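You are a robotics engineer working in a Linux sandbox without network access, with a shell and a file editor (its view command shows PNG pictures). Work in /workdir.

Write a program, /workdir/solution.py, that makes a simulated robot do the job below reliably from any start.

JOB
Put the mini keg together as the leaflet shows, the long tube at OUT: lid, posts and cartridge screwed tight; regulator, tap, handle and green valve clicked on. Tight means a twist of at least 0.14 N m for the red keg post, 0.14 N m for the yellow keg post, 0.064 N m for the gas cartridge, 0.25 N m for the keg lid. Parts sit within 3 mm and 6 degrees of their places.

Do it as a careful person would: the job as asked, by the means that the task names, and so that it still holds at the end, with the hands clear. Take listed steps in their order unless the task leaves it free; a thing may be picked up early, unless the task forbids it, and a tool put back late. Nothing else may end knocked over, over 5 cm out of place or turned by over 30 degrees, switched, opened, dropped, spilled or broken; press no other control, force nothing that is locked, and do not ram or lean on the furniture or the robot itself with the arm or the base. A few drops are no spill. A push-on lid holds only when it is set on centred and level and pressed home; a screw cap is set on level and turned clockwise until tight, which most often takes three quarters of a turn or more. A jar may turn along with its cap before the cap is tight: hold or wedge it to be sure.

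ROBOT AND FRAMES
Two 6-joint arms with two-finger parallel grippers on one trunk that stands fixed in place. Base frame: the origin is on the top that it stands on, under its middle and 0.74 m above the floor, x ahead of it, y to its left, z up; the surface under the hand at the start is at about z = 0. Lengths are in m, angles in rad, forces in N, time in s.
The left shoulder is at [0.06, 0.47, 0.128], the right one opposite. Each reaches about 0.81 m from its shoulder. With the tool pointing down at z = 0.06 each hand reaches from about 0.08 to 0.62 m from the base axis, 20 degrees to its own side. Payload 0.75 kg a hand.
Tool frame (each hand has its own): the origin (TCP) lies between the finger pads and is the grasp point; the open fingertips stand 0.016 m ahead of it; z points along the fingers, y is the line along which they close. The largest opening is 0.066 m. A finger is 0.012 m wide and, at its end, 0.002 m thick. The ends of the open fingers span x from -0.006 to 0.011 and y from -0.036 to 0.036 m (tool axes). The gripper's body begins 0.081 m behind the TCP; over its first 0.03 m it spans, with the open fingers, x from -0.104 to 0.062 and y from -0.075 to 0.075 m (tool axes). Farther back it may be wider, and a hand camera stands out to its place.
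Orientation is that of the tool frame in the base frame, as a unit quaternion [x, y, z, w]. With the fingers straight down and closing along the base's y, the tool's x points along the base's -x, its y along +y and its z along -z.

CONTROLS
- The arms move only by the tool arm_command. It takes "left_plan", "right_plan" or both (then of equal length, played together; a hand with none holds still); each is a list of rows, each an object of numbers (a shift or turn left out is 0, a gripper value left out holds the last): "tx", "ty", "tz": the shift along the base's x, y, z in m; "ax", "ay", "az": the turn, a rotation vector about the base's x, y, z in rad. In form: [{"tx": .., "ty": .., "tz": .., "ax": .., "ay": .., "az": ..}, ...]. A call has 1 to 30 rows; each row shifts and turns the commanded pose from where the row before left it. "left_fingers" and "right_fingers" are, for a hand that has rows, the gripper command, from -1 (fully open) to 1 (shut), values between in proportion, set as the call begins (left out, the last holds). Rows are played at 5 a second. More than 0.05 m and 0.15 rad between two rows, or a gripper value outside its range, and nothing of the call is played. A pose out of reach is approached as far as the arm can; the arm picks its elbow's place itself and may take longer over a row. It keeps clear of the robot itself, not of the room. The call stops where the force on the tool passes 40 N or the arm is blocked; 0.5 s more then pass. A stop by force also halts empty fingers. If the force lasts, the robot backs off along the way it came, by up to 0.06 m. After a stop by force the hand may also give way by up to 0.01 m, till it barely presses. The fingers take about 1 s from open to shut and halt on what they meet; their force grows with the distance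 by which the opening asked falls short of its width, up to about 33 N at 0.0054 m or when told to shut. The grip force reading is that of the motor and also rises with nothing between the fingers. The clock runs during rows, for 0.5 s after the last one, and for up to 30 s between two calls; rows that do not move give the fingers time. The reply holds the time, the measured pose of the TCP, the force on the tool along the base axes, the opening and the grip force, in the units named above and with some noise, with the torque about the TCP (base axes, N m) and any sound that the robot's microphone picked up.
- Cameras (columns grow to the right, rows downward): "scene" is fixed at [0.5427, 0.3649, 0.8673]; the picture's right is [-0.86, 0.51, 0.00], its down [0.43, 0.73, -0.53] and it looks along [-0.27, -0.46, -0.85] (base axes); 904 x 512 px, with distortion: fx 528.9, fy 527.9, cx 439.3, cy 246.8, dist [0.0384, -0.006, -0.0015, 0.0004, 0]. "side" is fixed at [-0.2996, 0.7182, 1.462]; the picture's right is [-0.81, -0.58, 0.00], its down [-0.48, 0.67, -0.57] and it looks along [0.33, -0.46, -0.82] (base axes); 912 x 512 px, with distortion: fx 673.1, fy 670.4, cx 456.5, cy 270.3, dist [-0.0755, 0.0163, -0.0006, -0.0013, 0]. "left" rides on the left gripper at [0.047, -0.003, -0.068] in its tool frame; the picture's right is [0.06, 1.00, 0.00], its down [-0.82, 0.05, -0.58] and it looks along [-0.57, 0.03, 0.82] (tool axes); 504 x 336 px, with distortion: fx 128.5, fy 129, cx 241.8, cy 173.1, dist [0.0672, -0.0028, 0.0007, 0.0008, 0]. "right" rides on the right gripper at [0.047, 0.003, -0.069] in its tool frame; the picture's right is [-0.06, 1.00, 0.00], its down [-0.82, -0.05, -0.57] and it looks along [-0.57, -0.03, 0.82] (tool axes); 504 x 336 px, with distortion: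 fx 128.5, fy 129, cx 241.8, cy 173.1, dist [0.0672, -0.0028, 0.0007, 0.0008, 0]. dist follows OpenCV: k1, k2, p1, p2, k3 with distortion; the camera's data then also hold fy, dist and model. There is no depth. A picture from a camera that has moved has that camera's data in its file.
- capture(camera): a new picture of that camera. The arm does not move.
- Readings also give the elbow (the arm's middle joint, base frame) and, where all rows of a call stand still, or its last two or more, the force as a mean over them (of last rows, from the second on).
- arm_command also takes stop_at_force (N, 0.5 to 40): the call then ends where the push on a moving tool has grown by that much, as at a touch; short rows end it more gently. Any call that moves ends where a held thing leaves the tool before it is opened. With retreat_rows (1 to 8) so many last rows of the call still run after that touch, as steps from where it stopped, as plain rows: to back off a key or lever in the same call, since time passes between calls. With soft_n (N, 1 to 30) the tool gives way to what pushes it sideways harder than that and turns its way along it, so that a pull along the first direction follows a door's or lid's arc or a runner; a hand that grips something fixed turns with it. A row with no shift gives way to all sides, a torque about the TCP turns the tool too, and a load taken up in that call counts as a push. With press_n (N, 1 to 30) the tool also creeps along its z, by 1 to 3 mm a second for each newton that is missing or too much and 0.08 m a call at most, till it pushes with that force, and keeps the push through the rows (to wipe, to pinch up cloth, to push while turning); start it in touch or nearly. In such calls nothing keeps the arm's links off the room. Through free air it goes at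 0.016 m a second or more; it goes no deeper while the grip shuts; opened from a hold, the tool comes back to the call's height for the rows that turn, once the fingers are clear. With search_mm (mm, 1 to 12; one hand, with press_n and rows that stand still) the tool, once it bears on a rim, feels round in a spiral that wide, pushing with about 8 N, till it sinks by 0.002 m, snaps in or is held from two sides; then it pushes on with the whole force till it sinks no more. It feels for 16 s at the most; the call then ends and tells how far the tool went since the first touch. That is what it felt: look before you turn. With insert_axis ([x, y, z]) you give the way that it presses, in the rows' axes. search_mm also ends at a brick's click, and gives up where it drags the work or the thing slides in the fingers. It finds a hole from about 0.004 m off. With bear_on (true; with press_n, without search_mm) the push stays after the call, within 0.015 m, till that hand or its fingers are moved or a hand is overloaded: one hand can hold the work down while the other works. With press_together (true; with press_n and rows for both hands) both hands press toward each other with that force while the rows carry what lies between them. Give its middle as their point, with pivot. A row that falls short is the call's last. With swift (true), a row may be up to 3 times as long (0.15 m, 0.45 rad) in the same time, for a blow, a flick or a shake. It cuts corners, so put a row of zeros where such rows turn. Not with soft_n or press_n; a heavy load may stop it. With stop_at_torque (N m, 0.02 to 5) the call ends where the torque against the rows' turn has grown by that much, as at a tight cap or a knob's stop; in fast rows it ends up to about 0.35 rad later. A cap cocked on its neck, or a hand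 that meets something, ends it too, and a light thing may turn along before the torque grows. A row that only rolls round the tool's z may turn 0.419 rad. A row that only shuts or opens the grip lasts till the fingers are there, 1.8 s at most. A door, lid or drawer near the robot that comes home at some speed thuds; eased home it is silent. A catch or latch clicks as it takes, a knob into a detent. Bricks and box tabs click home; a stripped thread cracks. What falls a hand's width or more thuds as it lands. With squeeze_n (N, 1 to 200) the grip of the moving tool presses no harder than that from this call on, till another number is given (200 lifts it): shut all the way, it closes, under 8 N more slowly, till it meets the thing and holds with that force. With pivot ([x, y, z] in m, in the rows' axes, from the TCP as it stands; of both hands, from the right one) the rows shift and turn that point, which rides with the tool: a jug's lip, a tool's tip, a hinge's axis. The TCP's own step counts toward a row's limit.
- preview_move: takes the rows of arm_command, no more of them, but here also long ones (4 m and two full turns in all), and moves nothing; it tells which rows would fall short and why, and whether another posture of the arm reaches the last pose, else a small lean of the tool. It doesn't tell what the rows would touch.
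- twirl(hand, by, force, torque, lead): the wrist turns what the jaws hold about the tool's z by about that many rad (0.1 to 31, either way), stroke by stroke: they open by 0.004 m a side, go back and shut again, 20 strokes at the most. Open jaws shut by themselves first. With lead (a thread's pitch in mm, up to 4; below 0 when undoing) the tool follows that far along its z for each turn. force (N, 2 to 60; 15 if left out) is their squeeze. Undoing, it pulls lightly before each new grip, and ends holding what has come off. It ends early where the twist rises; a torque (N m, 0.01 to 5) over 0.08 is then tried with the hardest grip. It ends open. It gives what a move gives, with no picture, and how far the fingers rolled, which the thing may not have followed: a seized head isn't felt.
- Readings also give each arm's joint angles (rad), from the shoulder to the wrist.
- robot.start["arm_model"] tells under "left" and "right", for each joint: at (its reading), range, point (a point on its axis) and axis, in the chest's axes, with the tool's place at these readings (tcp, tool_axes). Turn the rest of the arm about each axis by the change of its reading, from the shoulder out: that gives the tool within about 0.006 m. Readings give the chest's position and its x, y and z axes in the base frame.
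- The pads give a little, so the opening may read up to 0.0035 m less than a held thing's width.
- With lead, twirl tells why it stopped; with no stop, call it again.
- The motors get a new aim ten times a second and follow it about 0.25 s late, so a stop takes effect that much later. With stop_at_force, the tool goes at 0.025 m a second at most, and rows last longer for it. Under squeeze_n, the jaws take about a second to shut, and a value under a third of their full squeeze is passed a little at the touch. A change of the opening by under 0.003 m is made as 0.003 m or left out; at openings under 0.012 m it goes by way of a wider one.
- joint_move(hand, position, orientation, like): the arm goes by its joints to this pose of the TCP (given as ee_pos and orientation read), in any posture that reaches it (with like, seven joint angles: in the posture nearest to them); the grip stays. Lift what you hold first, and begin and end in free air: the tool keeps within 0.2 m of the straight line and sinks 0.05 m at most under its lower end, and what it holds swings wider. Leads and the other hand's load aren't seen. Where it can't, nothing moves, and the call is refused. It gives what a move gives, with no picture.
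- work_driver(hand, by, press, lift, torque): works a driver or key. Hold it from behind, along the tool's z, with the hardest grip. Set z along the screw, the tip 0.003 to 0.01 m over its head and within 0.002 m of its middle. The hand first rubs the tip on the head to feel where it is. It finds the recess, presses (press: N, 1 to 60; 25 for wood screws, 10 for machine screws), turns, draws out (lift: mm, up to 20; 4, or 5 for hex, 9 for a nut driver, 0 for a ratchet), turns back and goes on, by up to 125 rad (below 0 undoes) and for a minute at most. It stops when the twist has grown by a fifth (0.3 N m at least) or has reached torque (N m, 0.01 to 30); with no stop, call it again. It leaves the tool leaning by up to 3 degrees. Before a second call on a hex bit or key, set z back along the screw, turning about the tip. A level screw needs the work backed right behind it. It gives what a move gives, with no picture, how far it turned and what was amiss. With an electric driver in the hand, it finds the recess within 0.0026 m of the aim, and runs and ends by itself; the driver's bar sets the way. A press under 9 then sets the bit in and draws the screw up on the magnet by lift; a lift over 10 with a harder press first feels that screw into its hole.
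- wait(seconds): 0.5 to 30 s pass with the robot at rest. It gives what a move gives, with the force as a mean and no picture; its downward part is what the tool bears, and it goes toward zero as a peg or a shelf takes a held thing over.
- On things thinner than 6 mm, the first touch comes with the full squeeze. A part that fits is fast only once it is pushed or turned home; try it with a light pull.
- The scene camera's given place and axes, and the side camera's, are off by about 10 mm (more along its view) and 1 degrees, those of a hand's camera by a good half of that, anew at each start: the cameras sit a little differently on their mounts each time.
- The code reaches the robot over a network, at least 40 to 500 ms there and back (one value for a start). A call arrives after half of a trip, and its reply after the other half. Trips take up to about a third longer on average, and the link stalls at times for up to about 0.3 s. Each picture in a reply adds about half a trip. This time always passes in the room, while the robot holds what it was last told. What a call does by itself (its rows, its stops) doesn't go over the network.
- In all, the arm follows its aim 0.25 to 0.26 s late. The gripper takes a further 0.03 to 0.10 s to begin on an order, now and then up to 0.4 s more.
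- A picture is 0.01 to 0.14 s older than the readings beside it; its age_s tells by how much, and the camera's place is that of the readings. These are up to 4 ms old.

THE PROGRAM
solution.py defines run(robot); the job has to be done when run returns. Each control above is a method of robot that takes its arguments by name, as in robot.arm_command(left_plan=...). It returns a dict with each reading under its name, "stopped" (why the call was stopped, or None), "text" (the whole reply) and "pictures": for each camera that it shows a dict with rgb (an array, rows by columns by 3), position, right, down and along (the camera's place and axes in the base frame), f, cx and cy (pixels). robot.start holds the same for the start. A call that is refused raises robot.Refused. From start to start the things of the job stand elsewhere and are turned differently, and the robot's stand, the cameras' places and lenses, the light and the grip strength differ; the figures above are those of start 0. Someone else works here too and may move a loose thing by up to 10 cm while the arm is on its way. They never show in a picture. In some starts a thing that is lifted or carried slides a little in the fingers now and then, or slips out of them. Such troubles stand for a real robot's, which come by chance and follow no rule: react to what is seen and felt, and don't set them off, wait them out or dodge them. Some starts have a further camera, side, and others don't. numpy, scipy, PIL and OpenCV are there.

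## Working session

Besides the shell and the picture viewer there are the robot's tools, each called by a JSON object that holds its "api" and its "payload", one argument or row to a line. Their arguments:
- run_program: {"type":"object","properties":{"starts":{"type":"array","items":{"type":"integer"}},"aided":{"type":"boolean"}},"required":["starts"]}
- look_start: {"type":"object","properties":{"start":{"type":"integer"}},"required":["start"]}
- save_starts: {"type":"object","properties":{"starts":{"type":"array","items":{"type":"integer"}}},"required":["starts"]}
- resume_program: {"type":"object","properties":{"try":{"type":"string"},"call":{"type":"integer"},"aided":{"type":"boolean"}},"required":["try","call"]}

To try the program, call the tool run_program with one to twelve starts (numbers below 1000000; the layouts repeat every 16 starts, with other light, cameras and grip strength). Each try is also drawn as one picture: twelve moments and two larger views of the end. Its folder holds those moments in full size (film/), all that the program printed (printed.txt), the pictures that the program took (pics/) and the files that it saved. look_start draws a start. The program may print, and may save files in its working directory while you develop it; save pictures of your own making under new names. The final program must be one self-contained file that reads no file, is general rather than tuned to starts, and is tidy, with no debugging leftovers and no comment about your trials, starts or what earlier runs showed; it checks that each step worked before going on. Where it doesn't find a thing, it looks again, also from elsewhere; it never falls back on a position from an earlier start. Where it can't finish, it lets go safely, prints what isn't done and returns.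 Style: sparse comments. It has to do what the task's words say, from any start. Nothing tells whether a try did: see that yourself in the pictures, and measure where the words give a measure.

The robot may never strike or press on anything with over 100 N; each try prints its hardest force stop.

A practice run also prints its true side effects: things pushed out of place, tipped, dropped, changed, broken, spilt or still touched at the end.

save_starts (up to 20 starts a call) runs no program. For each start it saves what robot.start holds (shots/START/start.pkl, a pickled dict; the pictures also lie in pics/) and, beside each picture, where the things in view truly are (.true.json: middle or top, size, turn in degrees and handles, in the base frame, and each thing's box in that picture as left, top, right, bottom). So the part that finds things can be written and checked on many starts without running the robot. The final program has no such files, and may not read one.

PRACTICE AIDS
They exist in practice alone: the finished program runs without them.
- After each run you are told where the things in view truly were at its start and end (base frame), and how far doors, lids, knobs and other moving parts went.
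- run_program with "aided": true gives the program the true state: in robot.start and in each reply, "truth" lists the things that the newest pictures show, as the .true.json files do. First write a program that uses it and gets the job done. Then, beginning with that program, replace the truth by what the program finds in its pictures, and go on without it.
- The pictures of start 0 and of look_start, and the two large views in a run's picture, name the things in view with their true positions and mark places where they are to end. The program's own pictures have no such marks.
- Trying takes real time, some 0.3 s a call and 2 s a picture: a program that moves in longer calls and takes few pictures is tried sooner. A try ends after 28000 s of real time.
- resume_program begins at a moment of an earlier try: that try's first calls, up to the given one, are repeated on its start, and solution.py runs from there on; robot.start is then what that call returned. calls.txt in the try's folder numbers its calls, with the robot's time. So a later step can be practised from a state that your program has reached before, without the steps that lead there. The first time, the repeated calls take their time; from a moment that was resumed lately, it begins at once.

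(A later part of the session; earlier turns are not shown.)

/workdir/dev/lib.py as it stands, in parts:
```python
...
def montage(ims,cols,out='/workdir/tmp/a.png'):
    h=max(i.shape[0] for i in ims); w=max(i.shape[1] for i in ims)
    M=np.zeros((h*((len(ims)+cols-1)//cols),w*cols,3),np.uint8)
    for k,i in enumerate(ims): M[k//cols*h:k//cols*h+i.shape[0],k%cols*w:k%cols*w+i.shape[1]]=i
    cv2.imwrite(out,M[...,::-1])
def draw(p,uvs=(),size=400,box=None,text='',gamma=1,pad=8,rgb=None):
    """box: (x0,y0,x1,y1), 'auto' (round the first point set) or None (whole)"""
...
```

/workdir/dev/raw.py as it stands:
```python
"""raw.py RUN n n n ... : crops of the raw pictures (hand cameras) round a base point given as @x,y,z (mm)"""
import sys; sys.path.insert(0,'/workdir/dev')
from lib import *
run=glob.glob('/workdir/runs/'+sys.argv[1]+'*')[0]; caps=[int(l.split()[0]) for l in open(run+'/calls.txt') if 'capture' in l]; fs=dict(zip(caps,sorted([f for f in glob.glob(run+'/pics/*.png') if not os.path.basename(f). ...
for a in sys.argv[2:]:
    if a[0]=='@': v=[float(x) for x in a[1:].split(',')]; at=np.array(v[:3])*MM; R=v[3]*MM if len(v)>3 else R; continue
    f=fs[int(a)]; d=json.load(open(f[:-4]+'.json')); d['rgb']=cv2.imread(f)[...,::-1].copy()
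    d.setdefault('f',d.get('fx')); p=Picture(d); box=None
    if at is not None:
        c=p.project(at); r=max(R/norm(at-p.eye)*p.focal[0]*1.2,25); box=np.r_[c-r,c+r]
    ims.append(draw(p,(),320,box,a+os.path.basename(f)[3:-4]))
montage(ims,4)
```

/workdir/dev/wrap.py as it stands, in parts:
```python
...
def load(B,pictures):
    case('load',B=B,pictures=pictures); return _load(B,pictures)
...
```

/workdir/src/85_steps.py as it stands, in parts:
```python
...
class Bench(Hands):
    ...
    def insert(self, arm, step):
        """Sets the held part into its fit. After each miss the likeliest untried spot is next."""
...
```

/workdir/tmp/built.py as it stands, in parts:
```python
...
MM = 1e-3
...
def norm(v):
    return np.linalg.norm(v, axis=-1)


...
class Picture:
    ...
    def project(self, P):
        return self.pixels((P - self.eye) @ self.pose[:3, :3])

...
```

View /workdir/tmp/a.png

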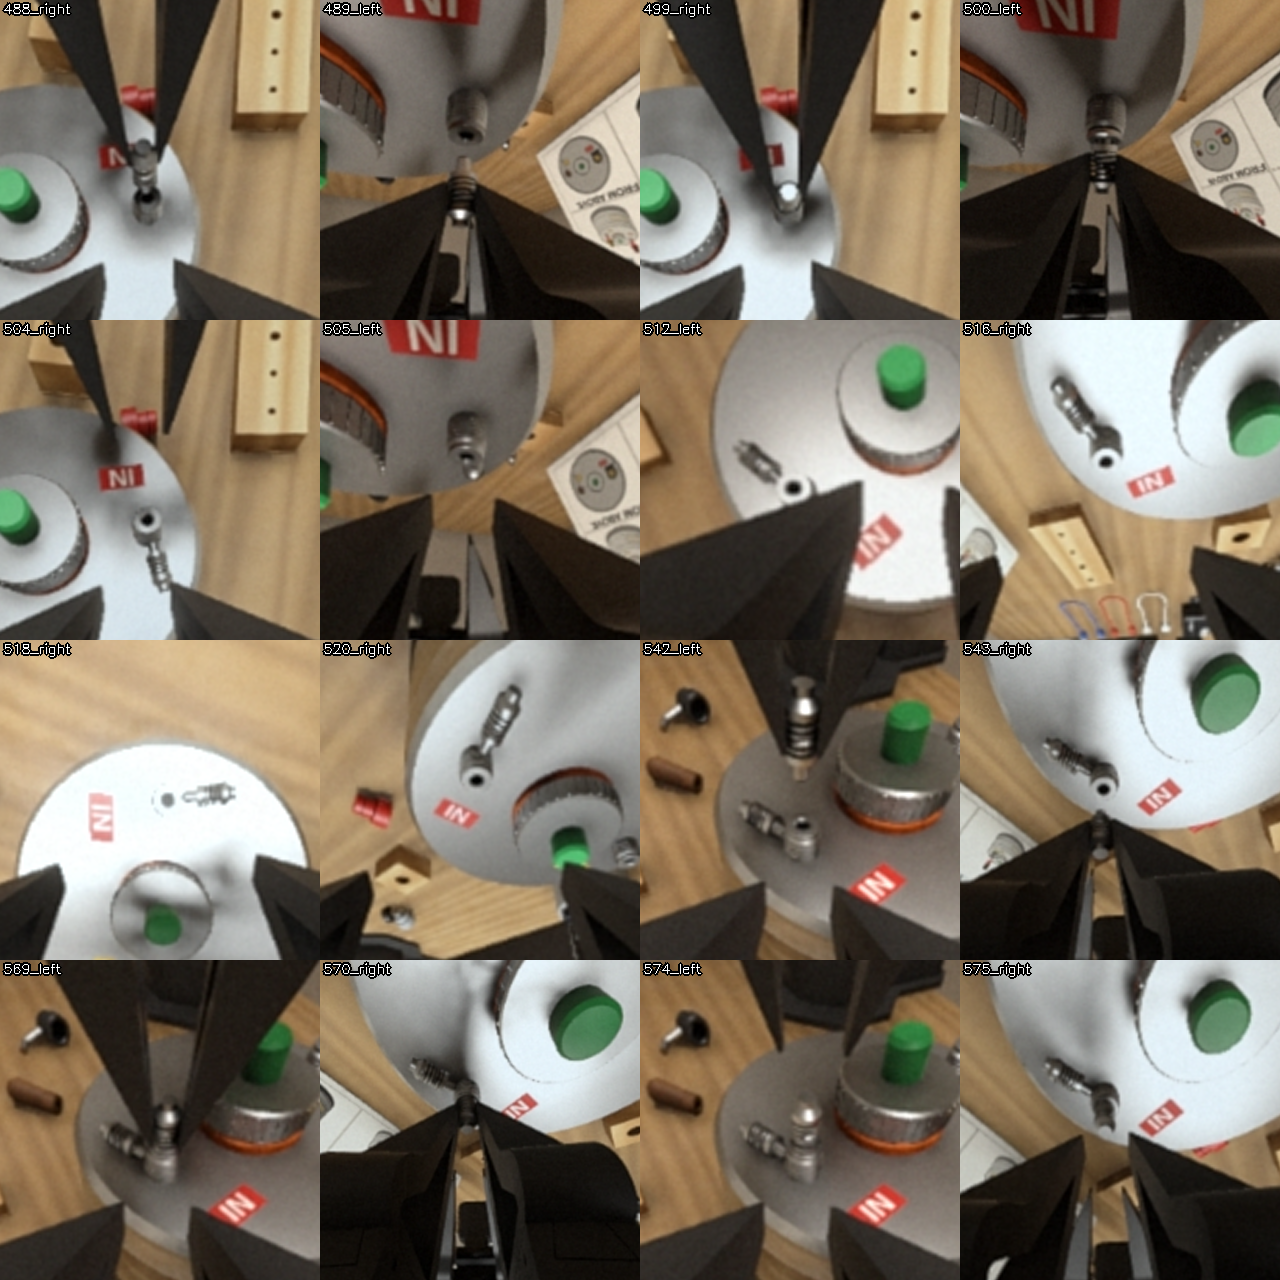

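```bash
cd /workdir && cat src/50_find.py src/55_parts.py; sed -n '/^def close_views/,/^$/p' src/60_survey.py
```

```text
# ---------------------------------------------------------------- finding things

WORK_LOW, WORK_HIGH = np.array([0.04, -0.58]), np.array([0.63, 0.335])
GAZE = unit(np.array([-0.27, 0., 1.]))


def peaks(score, count, apart):
    """Indices of the highest places of a map that lie apart by so many cells."""
    score, found = score.copy(), []
    for _ in range(count):
        i, j = np.unravel_index(score.argmax(), score.shape)
        found.append((i, j))
        score[max(i - apart, 0):i + apart + 1, max(j - apart, 0):j + apart + 1] = -np.inf
    return found


def disc_mean(image, inner, outer):
    r = norm(grid(span(outer, 1), span(outer, 1))).reshape(2 * round(outer) + 1, -1)
    kernel = ((r >= inner) & (r <= outer)).astype(np.float32)
    return cv2.filter2D(image.astype(np.float32), -1, kernel / kernel.sum())


def edges_of(kind, blockers=()):
    return lambda picture, T: edge_points(picture, kind.bodies, T, blockers)


def rim_of_keg(picture, T, spacing):
    return edge_points(picture, KEG.bodies[:1], T, spacing=spacing)


def fit_keg(picture, T, reaches):
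    return Fit([picture], edges_of(KEG), T, KEG.middle, np.repeat([0.01, 0.06], 3), reaches)


def spot_keg(picture):
    """The keg in a picture whose camera may be some degrees off: by its deck, neck and labels."""
    xs, ys = np.arange(0.05, 0.65, 0.003), np.arange(-0.5, 0.35, 0.003)
    cells = np.c_[grid(xs, ys), np.full(len(xs) * len(ys), DECK * MM)].reshape(len(xs), -1, 3)
    uv = picture.project(cells)
    light, red, yellow = np.moveaxis(sample(picture.tint(), uv), -1, 0)
    grey = ramp(red + yellow, -0.2, -0.4) * ramp(light, -0.8, -0.3) * picture.shows(uv)
    hole = np.clip(disc_mean(light, 9, 14) - disc_mean(light, 0, 3.5), 0, 1.2)
    score = disc_mean(grey, 9, 24) - disc_mean(grey, 32, 38) + hole * picture.shows(uv) * 0.6
    yaws, scales = grid(np.arange(72) * 5 * DEG, np.arange(0.85, 1.2, 0.05)).T
    marks = np.vstack([(ring(4, 5) + LABEL * [side, 1, 0]) for side in (-1, 1)]
                      + [ring(1.5, 5) + [side * PORT_X, 0, 0] for side in (-1, 1)]) * MM
    fits = []
    for cell in peaks(score, 3, 12):
        spots = cells[cell] + carry(spin(yaws), marks) * scales[:, None, None]
        seen = sample(picture.tint(), picture.project(spots)).reshape(-1, 4, 5, 3).mean(2)
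        match = (np.minimum(seen[:, 0, 1], 0.3) * 3 + np.minimum(seen[:, 1, 2] - seen[:, 1, 1], 0.3)
                 - seen[:, 2:, 0].mean(1) * 0.5)
        k = match.argmax()
        for scale, yaw in grid(scales[k] * np.array([0.94, 1, 1.06]), yaws[k] + np.array([-3, 3]) * DEG):
            deck = picture.eye + (cells[cell] - picture.eye) / scale
            fits.append(fit_keg(picture, frame(turn(Z, yaw), deck - KEG.middle), (8, 6, 4, 3, 2)))
    best = max(fits, key=lambda fit: fit.score)
    return max([fit_keg(picture, best.pose, (reach, 3, 2, 1.5)) for reach in (3, 6, 9)],
               key=lambda fit: fit.score)


def calibrate(arms, sights, keg):
    """Fits the arms' errors and the keg's place to (picture, fit) pairs of the keg."""
    doubt = np.r_[0.012, 0.02, 0.02, 0.05, 0.04, 0.07, 0.002, 0.002, [1.5 * MM] * 3,
                  [0.25 * MM] * 3, [0.003] * 3]
    doubt = np.r_[0.1, 0.1, 1., np.tile(doubt, len(arms))]
    seen = np.array([inverse(picture.pose) @ fit.alone for picture, fit in sights])
    angles = np.array([picture.q for picture, _ in sights])
    owner = np.array([arms.index(picture.arm) for picture, _ in sights])
    slack = np.diag(np.repeat([0.3 * MM, 0.003], 3) ** 2)
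    roots = np.array([np.linalg.cholesky(np.linalg.inv(np.linalg.inv(fit.H + np.eye(6)) + slack)).T
                      for _, fit in sights])
    start = keg.pose

    def placed(x):
        return shift(x[0], x[1]) @ start @ spin(x[2])

    def misses(x):
        T, out = placed(x), np.zeros((len(sights), 6))
        for k, arm in enumerate(arms):
            errors, own = x[3 + 17 * k:20 + 17 * k], np.flatnonzero(owner == k)
            for i, S in zip(own, arm.tool(angles[own], errors) @ arm.mount(errors) @ seen[own]):
                out[i] = roots[i] @ difference(T, S, carry(T, KEG.middle))
        return out

    x = np.concatenate([np.zeros(3)] + [arm.errors for arm in arms])
    for _ in range(8):
        miss = misses(x)
        weight = np.repeat(1 / np.sqrt(1 + (miss ** 2).sum(1) / 25), 6)
        J = np.stack([(misses(x + 1e-4 * d) - miss).ravel() / 1e-4 for d in np.diag(doubt)], 1)
        x = x - doubt * np.linalg.solve(J.T @ (J * weight[:, None]) + np.eye(len(x)),
                                        J.T @ (weight * miss.ravel()) + x / doubt)
    for k, arm in enumerate(arms):
        arm.errors = x[3 + 17 * k:20 + 17 * k]
    keg.pose = placed(x)
    return norm(misses(x))


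def viewpoints(arm, point, distances, tilts, room=0.03, headings=18):
    """Joint angles and camera places from which the hand's camera looks at a point."""
    heading, tilt, distance = grid(np.arange(headings) * 2 * np.pi / headings, np.array(tilts) * DEG, distances).T
    T = tool_frame(np.zeros(3), heading, tilt)
    eyes = point - T[:, :3, :3] @ GAZE * distance[:, None]
    T[:, :3, 3] = eyes - T[:, :3, :3] @ arm.mount()[:3, 3]
    q = arm.solve(T)
    keep = arm.reaches(q, 0.05)
    q, eyes = q[keep], eyes[keep]
    keep = arm.room(q, ignore=[arm.world.other(arm)]) > room if len(q) else []
    return q[keep], eyes[keep]
# ---------------------------------------------------------------- telling the parts apart

CELL = 0.0025
VIEW_SLACK = (0.4 * MM, 0.003)


def likeness(colour, tint):
    """How well tints fit a material, from 0 to 1. A mirror shows the wood, but darker."""
    light, red, yellow = np.moveaxis(tint, -1, 0)
    warm, hue = red + yellow, red - 0.6 * yellow
    limits = {
        'steel': [(warm, -0.12, -0.35), (np.abs(hue), 0.25, 0.12), (light, -1.1, -0.6)],
        'wood': [(np.abs(warm), 0.4, 0.25), (np.abs(hue), 0.12, 0.06), (light, -0.2, 0)],
        'black': [(light, -0.3, -0.8), (warm, 0.05, -0.2)],
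        'mirror': [(light, 0, -0.3), (np.abs(hue), 0.15, 0.08)],
        'green': [(hue, -0.15, -0.4), (red, -0.15, -0.35)],
        'yellow': [(hue, -0.08, -0.25), (red, -0.45, -0.3)],
        'gold': [(hue, -0.03, -0.15), (red, -0.4, -0.25)],
        'blue': [(warm, -0.9, -1.3)],
        'red': [(hue, 0.25, 0.45)],
        'orange': [(red, 0.08, 0.22), (hue, 0.02, 0.08), (hue, 0.55, 0.4)],
        'brown': [(hue, 0.03, 0.08), (hue, 0.35, 0.25), (light, 0.1, -0.2)]}
    return np.prod([ramp(*limit) for limit in limits[colour]], axis=0)


def blockers_of(things):
    return [(thing.kind.bodies, thing.pose) for thing in things if thing.kind.bodies]


def best_views(pictures, point, blockers, count):
    """The nearest pictures that show a point and its surroundings."""
    around = point + ring(0.012, 5)
    showing = [p for p in pictures if p.shows(p.project(around)).sum() > 3]
    showing.sort(key=lambda p: norm(p.eye - point))
    return list(itertools.islice((p for p in showing if hidden(p.eye, around, blockers).sum() < 2), count))


class Ground:
    """A patch of a level surface, and the pictures' views of it past the keg."""

    def __init__(self, pictures, low, high, level=0., keg=None):
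        self.xs, self.ys = (np.arange(a, b, CELL) for a, b in zip(low, high))
        self.pictures, self.level, self.masks = pictures, level, []
        for picture in pictures:
            mask = picture.free.copy()
            if keg:
                uv = picture.project(carry(keg.pose, KEG.bodies[0].corners(24)))
                cv2.fillConvexPoly(mask, cv2.convexHull(uv.round().astype(np.int32)), 0)
            self.masks.append(cv2.erode(mask, np.ones((3, 3), np.uint8), borderValue=0))

    def chart(self, height, measure):
        """The mean over the pictures of a measure of tint, at a height above each cell."""
        cells = grid(self.xs, self.ys, [self.level + height]).reshape(len(self.xs), -1, 3)
        total = weights = 0.
        for picture, mask in zip(self.pictures, self.masks):
            uv = picture.project(cells.astype(np.float32))
            weight = sample(mask, uv, cv2.INTER_NEAREST) / (norm(cells - picture.eye) / 0.3) ** 3
            total, weights = total + weight * measure(sample(picture.tint(), uv)), weights + weight
        return total / (weights + 0.15)

    def covers(self, point):
        return self.xs[0] < point[0] < self.xs[-1] and self.ys[0] < point[1] < self.ys[-1]

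    def places(self, score, count, apart):
        return [np.array([self.xs[i], self.ys[j], self.level])
                for i, j in peaks(score, count, int(apart / CELL)) if score[i, j] > 0.08]


def colour_score(kind, poses, pictures, blockers):
    """For a stack of poses: how well the part's colours show on it, and not around it."""
    sums = np.zeros((4, len(poses)))
    for picture in pictures:
        for colour, points, normals in kind.coats:
            P, N = carry(poses, points), normals @ np.swapaxes(poses[:, :3, :3], 1, 2)
            facing = (unit(picture.eye - P) * N).sum(-1) / (4 if colour == 'mirror' else 1)
            seen = ~hidden(picture.eye, P[len(P) // 2], blockers + picture.hands) / norm(picture.eye - P)
            ray = unit(P - picture.eye)
            side = N - ray * (N * ray).sum(-1, keepdims=True)
            for k, (where, weight) in enumerate(((P, np.maximum(facing, 0)),
                                                 (P + unit(side) * 0.005, (norm(side) > 0.9) * (colour != 'mirror')))):
                uv = picture.project(where)
                weight = weight * seen * picture.shows(uv)
                sums[2 * k] += (weight * likeness(colour, sample(picture.tint(), uv))).sum(1)
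                sums[2 * k + 1] += weight.sum(1)
    return sums[0] / (sums[1] + 1) - 0.6 * sums[2] / (sums[3] + 1)


def levelled(kind, T):
    """The pose T, tilted into the nearest of the ways in which the part rests."""
    up, ups = T[2, :3], np.array([UP] + [rest[2, :3] for rest in kind.rests])
    if kind.round:
        ups[:, :2] = norm(ups[:, :2])[:, None] * unit(up[:2] + 1e-9)
    return T @ frame(bend(ups[(ups @ up).argmax()], up), kind.middle) @ frame(p=-kind.middle)


def fit_resting(kind, T, pictures, blockers, reaches=(3, 2, 1.5), start=None, tilt=0.004):
    doubt = np.array([0.006, 0.006, 0.003, tilt, tilt, 0.2])
    return Fit(pictures, edges_of(kind, blockers), T, kind.middle, doubt, reaches, slack=VIEW_SLACK, start=start)


def merit(kind, fit, pictures, blockers):
    return np.sqrt(max(colour_score(kind, fit.pose[None], pictures, blockers)[0], 0) * fit.score)


def refit(part, pictures, blockers):
    """Sets a part's pose from close pictures; it may be some millimetres off. Returns the merit."""
    kind, T = part.kind, levelled(part.kind, part.pose)
    moves = frame(p=grid(*[span(6, 1.2)] * 3) * MM)
    fits = [fit_resting(kind, T, pictures, blockers, (4, 3, 2, 1.5))]
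    fits += [fit_resting(kind, T, pictures, blockers, (2, 1.5, 1.5), start)
             for start in likeliest(pictures, edges_of(kind, blockers), T, moves)]
    fits.append(fit_resting(kind, part.pose, pictures, blockers, (4, 3, 3, 2, 1.5), tilt=0.25))
    merits = [merit(kind, fit, pictures, blockers) for fit in fits]
    merits[-1] -= 0.1
    part.pose = fits[np.argmax(merits)].pose
    return max(merits)


class Guess(Thing):
    """A part's likeliest pose near a place, for one way of resting."""

    def __init__(self, kind, rest, place, pictures, blockers, odds=1.):
        upright = kind.round and abs(rest[2, 2]) > 0.95
        reach = 0.004 if kind.round else 0.01
        x, y, yaw = grid(span(reach, reach / 2), span(reach, reach / 2),
                         [0] if upright else np.arange(24) * 15 * DEG).T
        poses = frame(p=place) @ shift(x, y) @ spin(yaw) @ rest
        views = best_views(pictures, place + UP * carry(rest, kind.skin)[:, 2].max(), blockers, 4)
        self.kind, self.pose, self.score = kind, poses[0], 0.
        if not views:
            return
        colours = colour_score(kind, poses, views[:3], blockers)
        starts = [colours.argmax(), (colours - (np.cos(yaw - yaw[colours.argmax()]) > 0)).argmax()]
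        for k in starts[:1 if upright else 2] if colours.max() > 0.15 else ():
            fit = fit_resting(kind, poses[k], views, blockers, tilt=0.004 if upright else 0.03)
            score = merit(kind, fit, views, blockers) * (1 - 0.25 / len(views) ** 2) * odds
            if score > self.score:
                self.pose, self.score = fit.pose, score


def guesses_for(kind, ground, known, count=4):
    blockers = blockers_of(known)
    colour, points, _ = max((c for c in kind.coats if c[0] != 'mirror'), key=lambda c: len(c[1]))
    holes = [hole for thing in known if kind in thing.kind.holds for hole in carry(thing.pose, thing.kind.holes)]
    found = [Guess(kind, np.eye(4), hole, ground.pictures, blockers) for hole in holes if ground.covers(hole)]
    charts, cells = {}, grid(ground.xs, ground.ys, [ground.level + 0.008]).reshape(len(ground.xs), -1, 3)
    free = np.min([thing.distance(cells) for thing in known], axis=0) > 0
    for rest, odds in zip(kind.rests, kind.odds):
        P = carry(rest, points)
        height = round(np.percentile(P[:, 2], 75) / 0.004) * 0.004
        if height not in charts:
            charts[height] = ground.chart(height, lambda tint: likeness(colour, tint))
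        r = norm(P[:, :2] - P[:, :2].mean(0)) / CELL
        inner, outer = (r.min(), r.max()) if kind is GASKET else (0, np.percentile(r, 70))
        score = disc_mean(charts[height], inner, outer) - disc_mean(charts[height], r.max() + 1, r.max() + 4)
        found += [Guess(kind, rest, place, ground.pictures, blockers, odds)
                  for place in ground.places(score * free, count + 2 * (colour == 'steel'), 0.015)]
    return found


def overlap(a, b):
    """Whether two things would lie in each other."""
    core = carry(a.pose, np.linspace(0.15, 0.85, 5)[:, None] * 2 * a.kind.middle)
    return a.kind is not GASKET and b.distance(core).min() < 2 * MM


def find_parts(kinds, ground, known, least=0.3):
    """The best fitting parts, as many of each kind as kinds holds, each in a place of its own."""
    wanted, found = list(kinds), []
    guesses = sum((guesses_for(kind, ground, known) for kind in dict.fromkeys(kinds)), [])
    for guess in sorted(guesses, key=lambda guess: -guess.score):
        others = found + [thing for thing in known if not len(thing.kind.holes)]
        if guess.score > least and guess.kind in wanted and not any(
                overlap(guess, other) or other in found and overlap(other, guess) for other in others):
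            wanted.remove(guess.kind)
            found.append(guess)
    return found


def fit_flat(kind, T, pictures, blockers, reaches=(4, 3, 2)):
    doubt = np.array([0.01, 0.01, 0.002, 0.002, 0.002, 0.1])
    return Fit(pictures, edges_of(kind, blockers), T, kind.middle, doubt, reaches, slack=VIEW_SLACK)


def find_block(kind, ground, known):
    """A wooden block, by its top, which is lighter than the table."""
    light = ground.chart(kind.middle[2], lambda tint: np.clip(tint[..., 0], -0.3, 0.4))
    wood = ground.chart(kind.middle[2], lambda tint: likeness('wood', tint))
    slopes, cells = np.clip(np.gradient(light), -0.05, 0.05), grid(span(36, 1), span(36, 1), [0]) * CELL
    yaws, scores = np.arange(0, 180, 3) * DEG, []
    for yaw in yaws:
        top = ramp((np.abs(cells @ turn(Z, yaw)) - kind.solids[0].half)[:, :2].max(1), CELL, -CELL).reshape(73, 73)
        edges = np.gradient(top)
        score = sum(cv2.filter2D(slope, -1, edge) for slope, edge in zip(slopes, edges)) / np.hypot(*edges).sum()
        scores.append(20 * score * cv2.filter2D(wood, -1, top / top.sum()))
    blockers, fits = blockers_of(known), []
    for i, j in peaks(np.max(scores, axis=0), 5, 8):
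        T = shift(ground.xs[i], ground.ys[j]) @ spin(yaws[np.argmax([score[i, j] for score in scores])])
        views = best_views(ground.pictures, carry(T, kind.middle), blockers, 4)
        if views and all(thing.distance(T[:3, 3] + UP * 0.005) > 0.015 for thing in known):
            for fit in (fit_flat(kind, T @ spin(yaw), views, blockers) for yaw in (0, np.pi)):
                fits.append((fit.score + max(score[i, j] for score in scores), fit.pose))
    score, pose = max(fits, key=lambda fit: fit[0], default=(0, None))
    note('block', kind.name, sorted([round(f[0], 2) for f in fits])[::-1])
    return [Thing(kind, pose)] if score > 0.6 else []


def find_other_kit(pictures):
    ground = Ground(pictures, (0.3, 0.2), (0.7, 0.6))
    blue = disc_mean(ground.chart(0.006, lambda tint: likeness('blue', tint)), 0, 3)
    pair = np.roll(blue, 8, 0) + np.roll(blue, -8, 0) - blue
    return [Thing(OTHER_KIT, frame(p=place)) for place in ground.places(pair - 0.15, 1, 0)]


def find_leaflet(pictures, keg):
    x, y, yaw = grid(np.arange(0.38, 0.64, 0.008), np.arange(-0.26, 0.1, 0.012), span(12, 4) * DEG).T
    poses = shift(x, y) @ spin(yaw)
    face = np.vstack([grid([0], span(200, 50), [12]), grid([0], [-198, 198], [60, 120])]) * MM
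    beside = np.vstack([grid([-12], span(200, 50), [0]), grid([-5], [-235, 235], [0, 10])]) * MM
    score = 0.
    for picture in pictures:
        for points, sign in ((carry(LEAN, face), 1), (beside, -1)):
            uv = picture.project(carry(poses, points))
            white = likeness('steel', sample(picture.tint(), uv))
            score = score + sign * ((white - 0.5) * picture.shows(uv)).sum(1)
    T = poses[score.argmax()]
    return fit_flat(LEAFLET, T, pictures, blockers_of([keg]), (8, 5, 3, 2))
def close_views(world, point, count=3):
    """Pictures of a point from nearby, from sides that lie apart."""
    blockers, options = blockers_of(world.things), []
    for arm in world.arms:
        q, eyes = viewpoints(arm, point, (0.14, 0.17), (-45, -30, -15, 0, 15, 30), 0.02)
        free = [not hidden(eye, point + ring(0.012, 5, 0.012), [b for b in blockers if b[0] is KEG.bodies]).any()
                for eye in eyes]
        options.append((arm, q[free], eyes[free]))
    arm, q, eyes = max(options, key=lambda o: len(o[1]) * (1.5 if effort(o[0].q, home_angles(o[0])) > 0.3 else 1))
    park(world.other(arm))
    pictures = []
    for _ in range(count if len(q) else 0):
        apart = np.min([angle_between(eyes - point, p.eye - point) for p in pictures] + [np.full(len(q), 0.8)], axis=0)
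        arm.travel(q[np.argmax(apart - 0.1 * effort(q, arm.q) - 3 * norm(eyes - point))], rest=2, opening=WIDE)
        pictures.append(arm.look())
    return pictures
```

```bash
cd /workdir && python - <<'EOF'
import sys; sys.path.insert(0,'dev')
from lib import *
ims=[]
for n,s,c in [(485,'right',0),(486,'left',0),(488,'right',0),(489,'left',0),(499,'right',0),(500,'left',0),(504,'right',0),(505,'left',0)]:
    f=f'runs/049_start71/pics/{n}_{s}.png'; d=json.load(open(f[:-4]+'.json')); d['rgb']=cv2.imread(f)[...,::-1].copy(); d.setdefault('f',d.get('fx')); p=Picture(d)
    at=np.array([330,-69,135])*MM; c=p.project(at); r=max(.055/norm(at-p.eye)*p.focal[0]*1.2,25)
    c=c+np.array([-15,20 if s=='right' else -5])/160*r; r*=.42
    ims.append(draw(p,(),400,np.r_[c-r,c+r],f'{n}',gamma=.8))
montage(ims,4)
EOF
```

```text
Traceback (most recent call last):
  File "<stdin>", line 5, in <module>
FileNotFoundError: [Errno 2] No such file or directory: 'runs/049_start71/pics/485_right.json'
```

View /workdir/tmp/a.png

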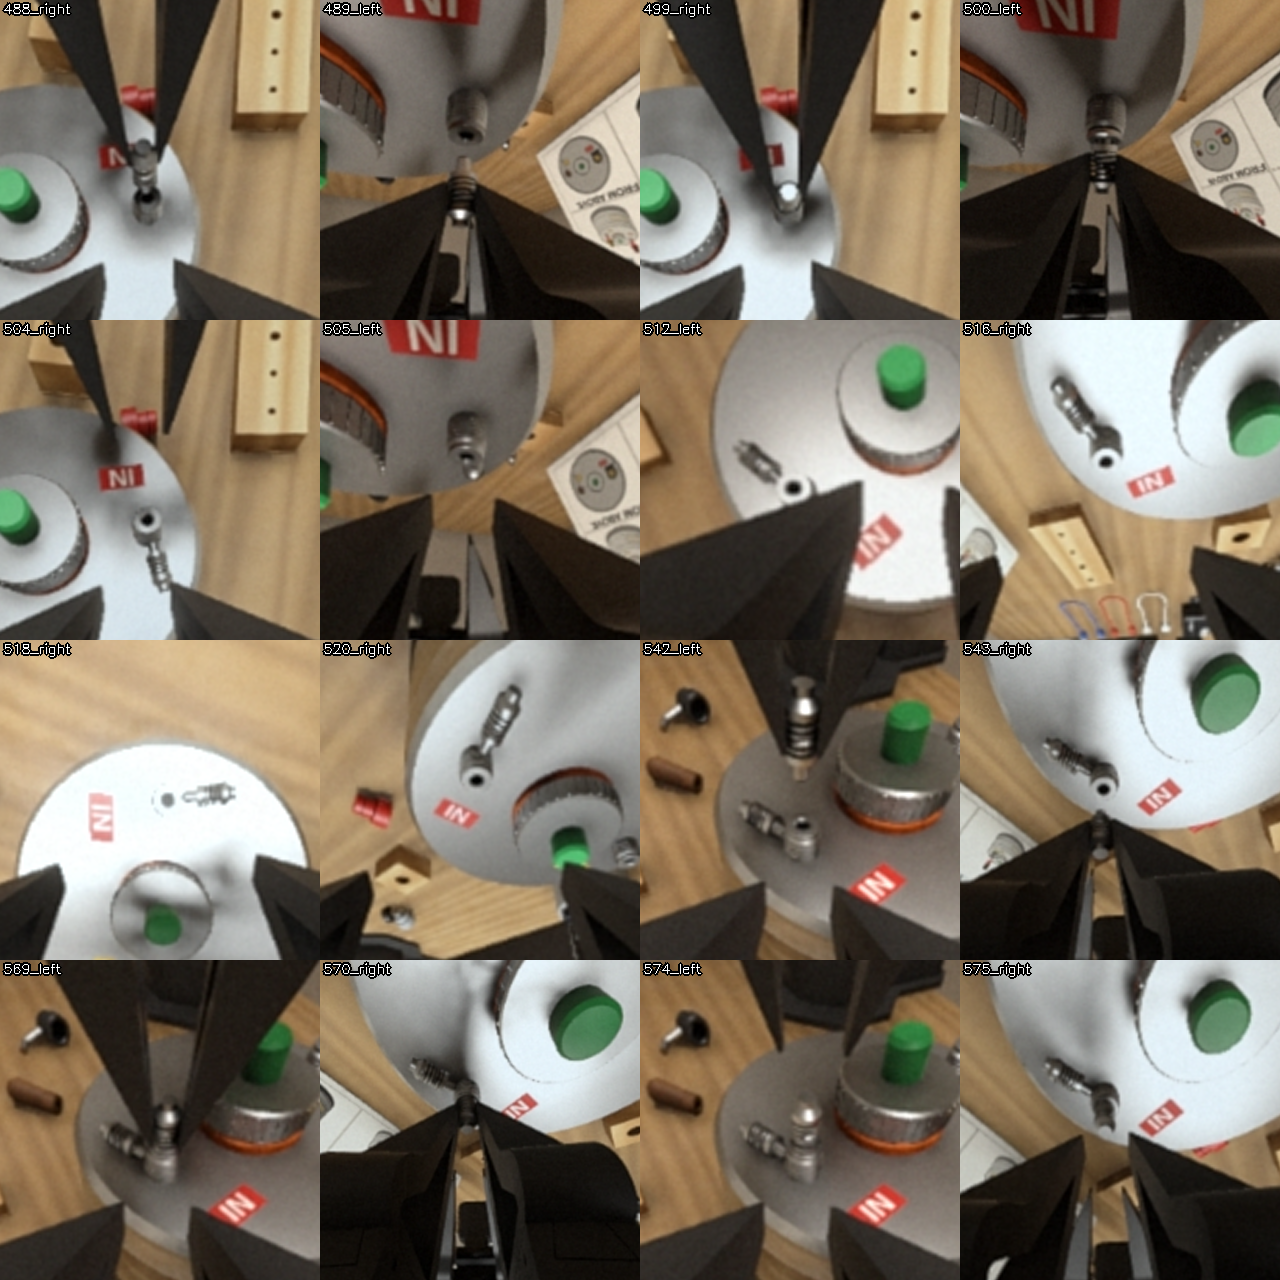

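```bash
cd /workdir && rm tmp/a.png; python dev/raw.py 049_start71 @326,-66,133,24 488 499 504 @333,-74,133,24 486 489 500 505 && echo ok
```

```text
ok
```

View /workdir/tmp/a.png

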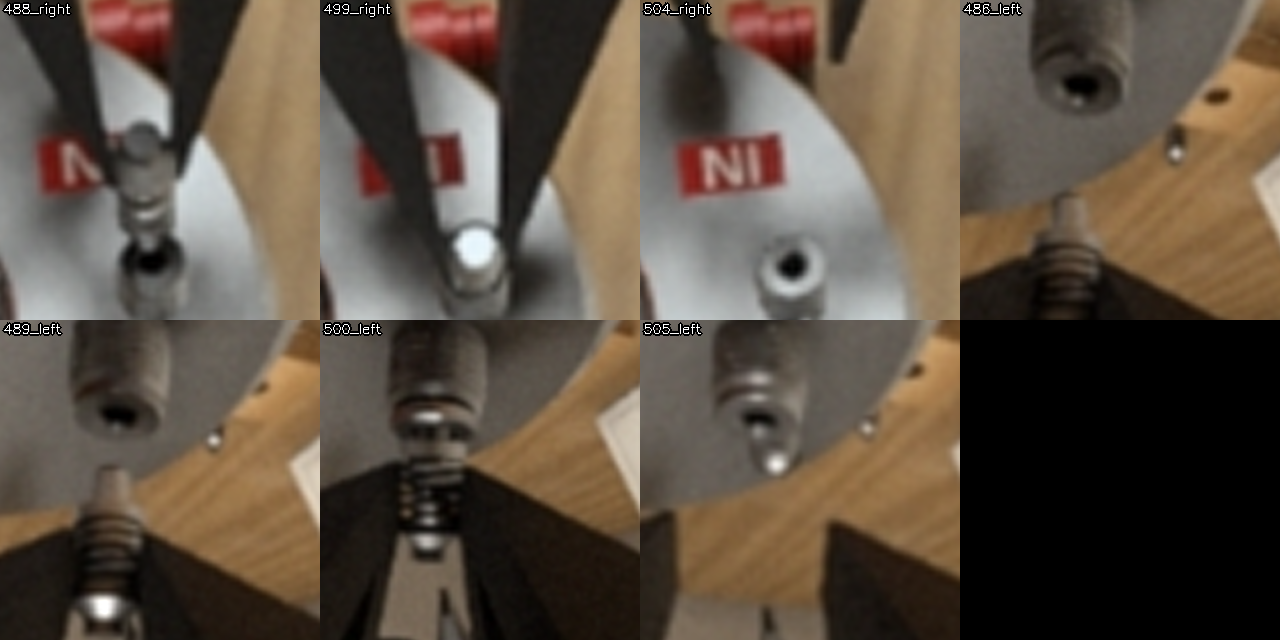

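```bash
cd /workdir && cat > dev/entry.py <<'EOF'
import sys; sys.path.insert(0,'/workdir/dev')
from wrap import whole as run
EOF
cp dev/entry.py solution.py
```

```text
(no output)
```

{"api": "run_program", "payload": {
  "starts": [71,72,73,74,75],
  "aided": true
}}

```text
start 71: the program ran to its end; ended at 2609 s after 1469 calls; force stops 1, the hardest at 48 N; side effects: none; picture: runs/050_start71/film.png
truly, at the start (base frame, m): mini keg middle [0.274, -0.083, 0.063], turned -166.0 degrees; short dip tube middle [0.278, 0.226, 0.018], turned -1.0 degrees; long dip tube middle [0.408, 0.211, 0.057], turned -87.0 degrees; poppet valve middle [0.43, 0.239, 0.013], turned -162.0 degrees; poppet valve middle [0.428, -0.24, 0.013], turned 77.0 degrees; lid gasket middle [0.109, -0.243, 0.003], turned 162.0 degrees; keg lid middle [0.228, -0.303, 0.007], turned -94.0 degrees; relief valve middle [0.457, -0.106, 0.009], turned -90.0 degrees; red keg post middle [0.298, 0.09, 0.013], turned 16.0 degrees; yellow keg post middle [0.129, -0.066, 0.013], turned -179.0 degrees; gas regulator middle [0.143, 0.264, 0.014], turned -63.0 degrees; tap coupler middle [0.301, -0.416, 0.01], turned -17.0 degrees; tap handle middle [0.342, -0.304, 0.011], turned 130.0 degrees; gas cartridge middle [0.163, 0.066, 0.009], turned 168.0 degrees; tube block middle [0.412, 0.157, 0.011], turned -87.0 degrees; valve block middle [0.428, -0.2, 0.008], turned -90.0 degrees
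truly, at the end (base frame, m): mini keg middle [0.27, -0.085, 0.063], turned -165.0 degrees; short dip tube middle [0.313, -0.04, 0.117], turned -140.0 degrees; long dip tube middle [0.214, -0.1, 0.073], turned -23.0 degrees; poppet valve middle [0.322, -0.096, 0.117], turned 50.0 degrees; poppet valve middle [0.214, -0.1, 0.132], turned 106.0 degrees; lid gasket middle [0.269, -0.085, 0.115], turned 159.0 degrees; keg lid middle [0.27, -0.085, 0.125], turned 148.0 degrees; relief valve middle [0.27, -0.085, 0.136], turned -44.0 degrees; red keg post middle [0.326, -0.07, 0.129], turned 59.0 degrees; yellow keg post middle [0.214, -0.101, 0.129], turned -149.0 degrees; gas regulator middle [0.315, 0.187, 0.024], turned 90.0 degrees; tap coupler middle [0.301, -0.416, 0.01], turned -17.0 degrees; tap handle middle [0.342, -0.304, 0.011], turned 130.0 degrees; gas cartridge middle [0.163, 0.066, 0.009], turned 168.0 degrees; white lead middle [0.329, 0.384, 0.003]; white plug middle [0.309, 0.481, 0.006], turned 180.0 degrees
  [stop] 310 arm_command stopped in row 5 (right hand): the torque grew by the amount asked; the commanded pose is now the measured one
  [stop] 369 arm_command stopped in row 3 (right hand): it sank and bears again, or is held from two sides; the commanded pose is now the measured one
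  [stop] 868 arm_command stopped in row 2 (left hand): the force on the tool passed its limit at 48 N (the readings are from after the stop); the commanded pose is now the measured one
Stopped: the regulator is not where it was. Not done: regulator, tap, cartridge, handle

start 72: the program ran to its end; ended at 2125 s after 1254 calls; force stops 0; side effects: none; picture: runs/050_start72/film.png
truly, at the start (base frame, m): mini keg middle [0.298, -0.06, 0.063], turned -90.0 degrees; short dip tube middle [0.382, 0.252, 0.018], turned 178.0 degrees; long dip tube middle [0.398, 0.204, 0.057], turned -90.0 degrees; poppet valve middle [0.455, 0.159, 0.013], turned -173.0 degrees; poppet valve middle [0.22, 0.249, 0.013], turned -154.0 degrees; lid gasket middle [0.111, -0.182, 0.003], turned 105.0 degrees; keg lid middle [0.403, -0.304, 0.007], turned -91.0 degrees; relief valve middle [0.42, -0.031, 0.009], turned 125.0 degrees; red keg post middle [0.33, 0.116, 0.013], turned -22.0 degrees; yellow keg post middle [0.175, -0.091, 0.013], turned 109.0 degrees; gas regulator middle [0.279, 0.265, 0.014], turned 32.0 degrees; tap coupler middle [0.401, -0.401, 0.01], turned -153.0 degrees; tap handle middle [0.234, -0.264, 0.011], turned -38.0 degrees; gas cartridge middle [0.132, 0.214, 0.009], turned 161.0 degrees; tube block middle [0.398, 0.15, 0.011], turned -90.0 degrees; cartridge block middle [0.218, 0.15, 0.015], turned -90.0 degrees
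truly, at the end (base frame, m): mini keg middle [0.295, -0.06, 0.063], turned -88.0 degrees; short dip tube middle [0.293, -0.002, 0.108], turned 159.0 degrees; long dip tube middle [0.298, -0.118, 0.073], turned -43.0 degrees; lid gasket middle [0.295, -0.06, 0.115], turned 76.0 degrees; keg lid middle [0.295, -0.06, 0.125], turned -75.0 degrees; relief valve middle [0.295, -0.06, 0.136], turned 169.0 degrees; red keg post middle [0.293, -0.002, 0.129], turned 52.0 degrees; yellow keg post middle [0.298, -0.118, 0.129], turned -14.0 degrees; gas regulator middle [0.289, -0.002, 0.152], turned -86.0 degrees; tap coupler middle [0.28, -0.118, 0.149], turned -91.0 degrees; tap handle middle [0.298, -0.118, 0.183], turned -133.0 degrees; gas cartridge middle [0.293, -0.002, 0.191], turned 54.0 degrees; white lead middle [0.329, 0.384, 0.003]; white plug middle [0.309, 0.481, 0.006], turned -180.0 degrees; white plug middle [0.349, 0.481, 0.006], turned -180.0 degrees; pear brew jar middle [0.432, 0.582, 0.061], turned -90.0 degrees
  [stop] 324 arm_command stopped in row 4 (right hand): the torque grew by the amount asked; the commanded pose is now the measured one
  [stop] 358 arm_command stopped in row 3 (right hand): it sank and bears again, or is held from two sides; the commanded pose is now the measured one

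start 73: the program ran to its end; ended at 2814 s after 1642 calls; force stops 1, the hardest at 43 N; side effects: none; picture: runs/050_start73/film.png
truly, at the start (base frame, m): mini keg middle [0.346, -0.119, 0.063], turned -94.0 degrees; short dip tube middle [0.581, 0.184, 0.018], turned -46.0 degrees; long dip tube middle [0.407, 0.16, 0.057], turned -83.0 degrees; poppet valve middle [0.465, 0.015, 0.013], turned 80.0 degrees; poppet valve middle [0.489, 0.092, 0.013], turned 123.0 degrees; lid gasket middle [0.187, -0.392, 0.003], turned -43.0 degrees; keg lid middle [0.357, -0.401, 0.007], turned 29.0 degrees; relief valve middle [0.172, -0.233, 0.009], turned 41.0 degrees; red keg post middle [0.333, 0.022, 0.013], turned -84.0 degrees; yellow keg post middle [0.128, -0.176, 0.013], turned -39.0 degrees; gas regulator middle [0.186, -0.081, 0.014], turned -7.0 degrees; tap coupler middle [0.455, -0.466, 0.01], turned -3.0 degrees; tap handle middle [0.496, -0.144, 0.011], turned -32.0 degrees; gas cartridge middle [0.115, 0.087, 0.009], turned -164.0 degrees; pear brew jar middle [0.482, 0.532, 0.061], turned -90.0 degrees; white plug middle [0.399, 0.431, 0.006], turned -180.0 degrees
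truly, at the end (base frame, m): mini keg middle [0.347, -0.12, 0.063], turned -94.0 degrees; short dip tube middle [0.345, -0.045, 0.117], turned -75.0 degrees; long dip tube middle [0.342, -0.177, 0.073], turned 4.0 degrees; poppet valve middle [0.342, -0.177, 0.132], turned 46.0 degrees; poppet valve middle [0.351, -0.062, 0.13], turned 60.0 degrees; lid gasket middle [0.347, -0.12, 0.115], turned -137.0 degrees; keg lid middle [0.347, -0.12, 0.125], turned 67.0 degrees; relief valve middle [0.347, -0.12, 0.136], turned -48.0 degrees; red keg post middle [0.351, -0.062, 0.129], turned 170.0 degrees; yellow keg post middle [0.342, -0.177, 0.129], turned -52.0 degrees; gas regulator middle [0.348, -0.062, 0.152], turned -94.0 degrees; tap coupler middle [0.325, -0.175, 0.149], turned -97.0 degrees; tap handle middle [0.342, -0.177, 0.183], turned 157.0 degrees; gas cartridge middle [0.351, -0.062, 0.191], turned 131.0 degrees; white plug middle [0.359, 0.431, 0.006], turned -180.0 degrees; pear brew jar middle [0.482, 0.532, 0.061], turned -90.0 degrees
  [stop] 311 arm_command stopped in row 6 (right hand): the torque grew by the amount asked; the commanded pose is now the measured one
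  [stop] 348 arm_command stopped in row 3 (right hand): it sank and bears again, or is held from two sides; the commanded pose is now the measured one
  [stop] 594 arm_command stopped in row 2 (left hand): the force on the tool passed its limit at 43 N (the readings are from after the stop); the commanded pose is now the measured one
  [stop] 1454 arm_command stopped in row 11 (right hand): the held thing left the tool; the commanded pose is now the measured one

start 74: the program ran to its end; ended at 2515 s after 1241 calls; force stops 0; side effects: none; picture: runs/050_start74/film.png
truly, at the start (base frame, m): mini keg middle [0.414, -0.109, 0.063], turned -166.0 degrees; short dip tube middle [0.461, 0.139, 0.018], turned 143.0 degrees; long dip tube middle [0.422, 0.167, 0.057], turned -84.0 degrees; poppet valve middle [0.212, 0.024, 0.013], turned -109.0 degrees; poppet valve middle [0.521, 0.205, 0.013], turned 97.0 degrees; lid gasket middle [0.136, -0.211, 0.003], turned -19.0 degrees; keg lid middle [0.387, -0.28, 0.007], turned -95.0 degrees; relief valve middle [0.518, 0.054, 0.009], turned 97.0 degrees; red keg post middle [0.234, -0.023, 0.013], turned -170.0 degrees; yellow keg post middle [0.243, -0.176, 0.013], turned -149.0 degrees; gas regulator middle [0.15, -0.11, 0.014], turned -83.0 degrees; tap coupler middle [0.382, -0.42, 0.01], turned -51.0 degrees; tap handle middle [0.243, -0.362, 0.011], turned -40.0 degrees; gas cartridge middle [0.175, 0.091, 0.009], turned -77.0 degrees; pear brew jar middle [0.482, 0.532, 0.061], turned -90.0 degrees; white plug middle [0.399, 0.431, 0.006], turned -180.0 degrees
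truly, at the end (base frame, m): mini keg middle [0.414, -0.11, 0.063], turned -166.0 degrees; short dip tube middle [0.47, -0.096, 0.108], turned -166.0 degrees; long dip tube middle [0.357, -0.124, 0.073], turned -39.0 degrees; poppet valve middle [0.358, -0.124, 0.132], turned -159.0 degrees; poppet valve middle [0.47, -0.096, 0.132], turned 157.0 degrees; lid gasket middle [0.413, -0.109, 0.115], turned -169.0 degrees; keg lid middle [0.414, -0.11, 0.125], turned -74.0 degrees; relief valve middle [0.414, -0.11, 0.137], turned 134.0 degrees; red keg post middle [0.47, -0.095, 0.129], turned -91.0 degrees; yellow keg post middle [0.357, -0.124, 0.129], turned -140.0 degrees; gas regulator middle [0.15, -0.11, 0.014], turned -83.0 degrees; tap coupler middle [0.382, -0.42, 0.01], turned -51.0 degrees; tap handle middle [0.243, -0.362, 0.011], turned -40.0 degrees; gas cartridge middle [0.175, 0.091, 0.009], turned -77.0 degrees; white plug middle [0.359, 0.431, 0.006], turned -180.0 degrees; white plug middle [0.399, 0.431, 0.006], turned -180.0 degrees
  [stop] 337 arm_command stopped in row 4 (right hand): the torque grew by the amount asked; the commanded pose is now the measured one
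  [stop] 394 arm_command stopped in row 3 (left hand): it sank and bears again, or is held from two sides; the commanded pose is now the measured one
  [stop] 745 arm_command stopped in row 6 (right hand): the torque grew by the amount asked; the commanded pose is now the measured one
Stopped: the regulator is not where it was. Not done: regulator, tap, cartridge, handle

start 75: the program ran to its end; ended at 2332 s after 1186 calls; force stops 0; side effects: keg long on the floor; picture: runs/050_start75/film.png
truly, at the start (base frame, m): mini keg middle [0.241, -0.024, 0.063], turned -88.0 degrees; short dip tube middle [0.437, 0.281, 0.018], turned -116.0 degrees; long dip tube middle [0.425, 0.147, 0.057], turned -82.0 degrees; poppet valve middle [0.221, 0.209, 0.013], turned -86.0 degrees; poppet valve middle [0.205, -0.158, 0.013], turned -30.0 degrees; lid gasket middle [0.473, -0.394, 0.003], turned 156.0 degrees; keg lid middle [0.316, -0.223, 0.007], turned 72.0 degrees; relief valve middle [0.46, -0.277, 0.009], turned 141.0 degrees; red keg post middle [0.281, 0.166, 0.013], turned 104.0 degrees; yellow keg post middle [0.338, -0.153, 0.017], turned -104.0 degrees; gas regulator middle [0.406, 0.22, 0.014], turned 36.0 degrees; tap coupler middle [0.108, -0.259, 0.01], turned 141.0 degrees; tap handle middle [0.444, -0.136, 0.011], turned 176.0 degrees; gas cartridge middle [0.179, 0.153, 0.036], turned -101.0 degrees; tube block middle [0.432, 0.094, 0.011], turned -82.0 degrees; cartridge block middle [0.179, 0.153, 0.015], turned -101.0 degrees
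truly, at the end (base frame, m): mini keg middle [0.24, -0.028, 0.063], turned -89.0 degrees; short dip tube middle [0.239, 0.03, 0.108], turned -129.0 degrees; long dip tube middle [-1.152, 1.562, -0.735], turned 107.0 degrees; poppet valve middle [0.239, 0.03, 0.132], turned -98.0 degrees; lid gasket middle [0.24, -0.028, 0.115], turned -10.0 degrees; keg lid middle [0.24, -0.028, 0.125], turned 81.0 degrees; relief valve middle [0.24, -0.028, 0.137], turned -38.0 degrees; red keg post middle [0.239, 0.03, 0.129], turned 30.0 degrees; yellow keg post middle [0.24, -0.086, 0.129], turned -117.0 degrees; gas regulator middle [0.235, 0.03, 0.152], turned -90.0 degrees; tap coupler middle [0.223, -0.086, 0.149], turned -90.0 degrees; tap handle middle [0.24, -0.086, 0.183], turned -44.0 degrees; gas cartridge middle [0.239, 0.03, 0.191], turned -114.0 degrees; white lead middle [0.329, 0.384, 0.003]; white plug middle [0.309, 0.481, 0.006], turned 180.0 degrees; white plug middle [0.349, 0.481, 0.006], turned -180.0 degrees
  [stop] 371 arm_command stopped in row 3 (right hand): it sank and bears again, or is held from two sides; the commanded pose is now the measured one
```

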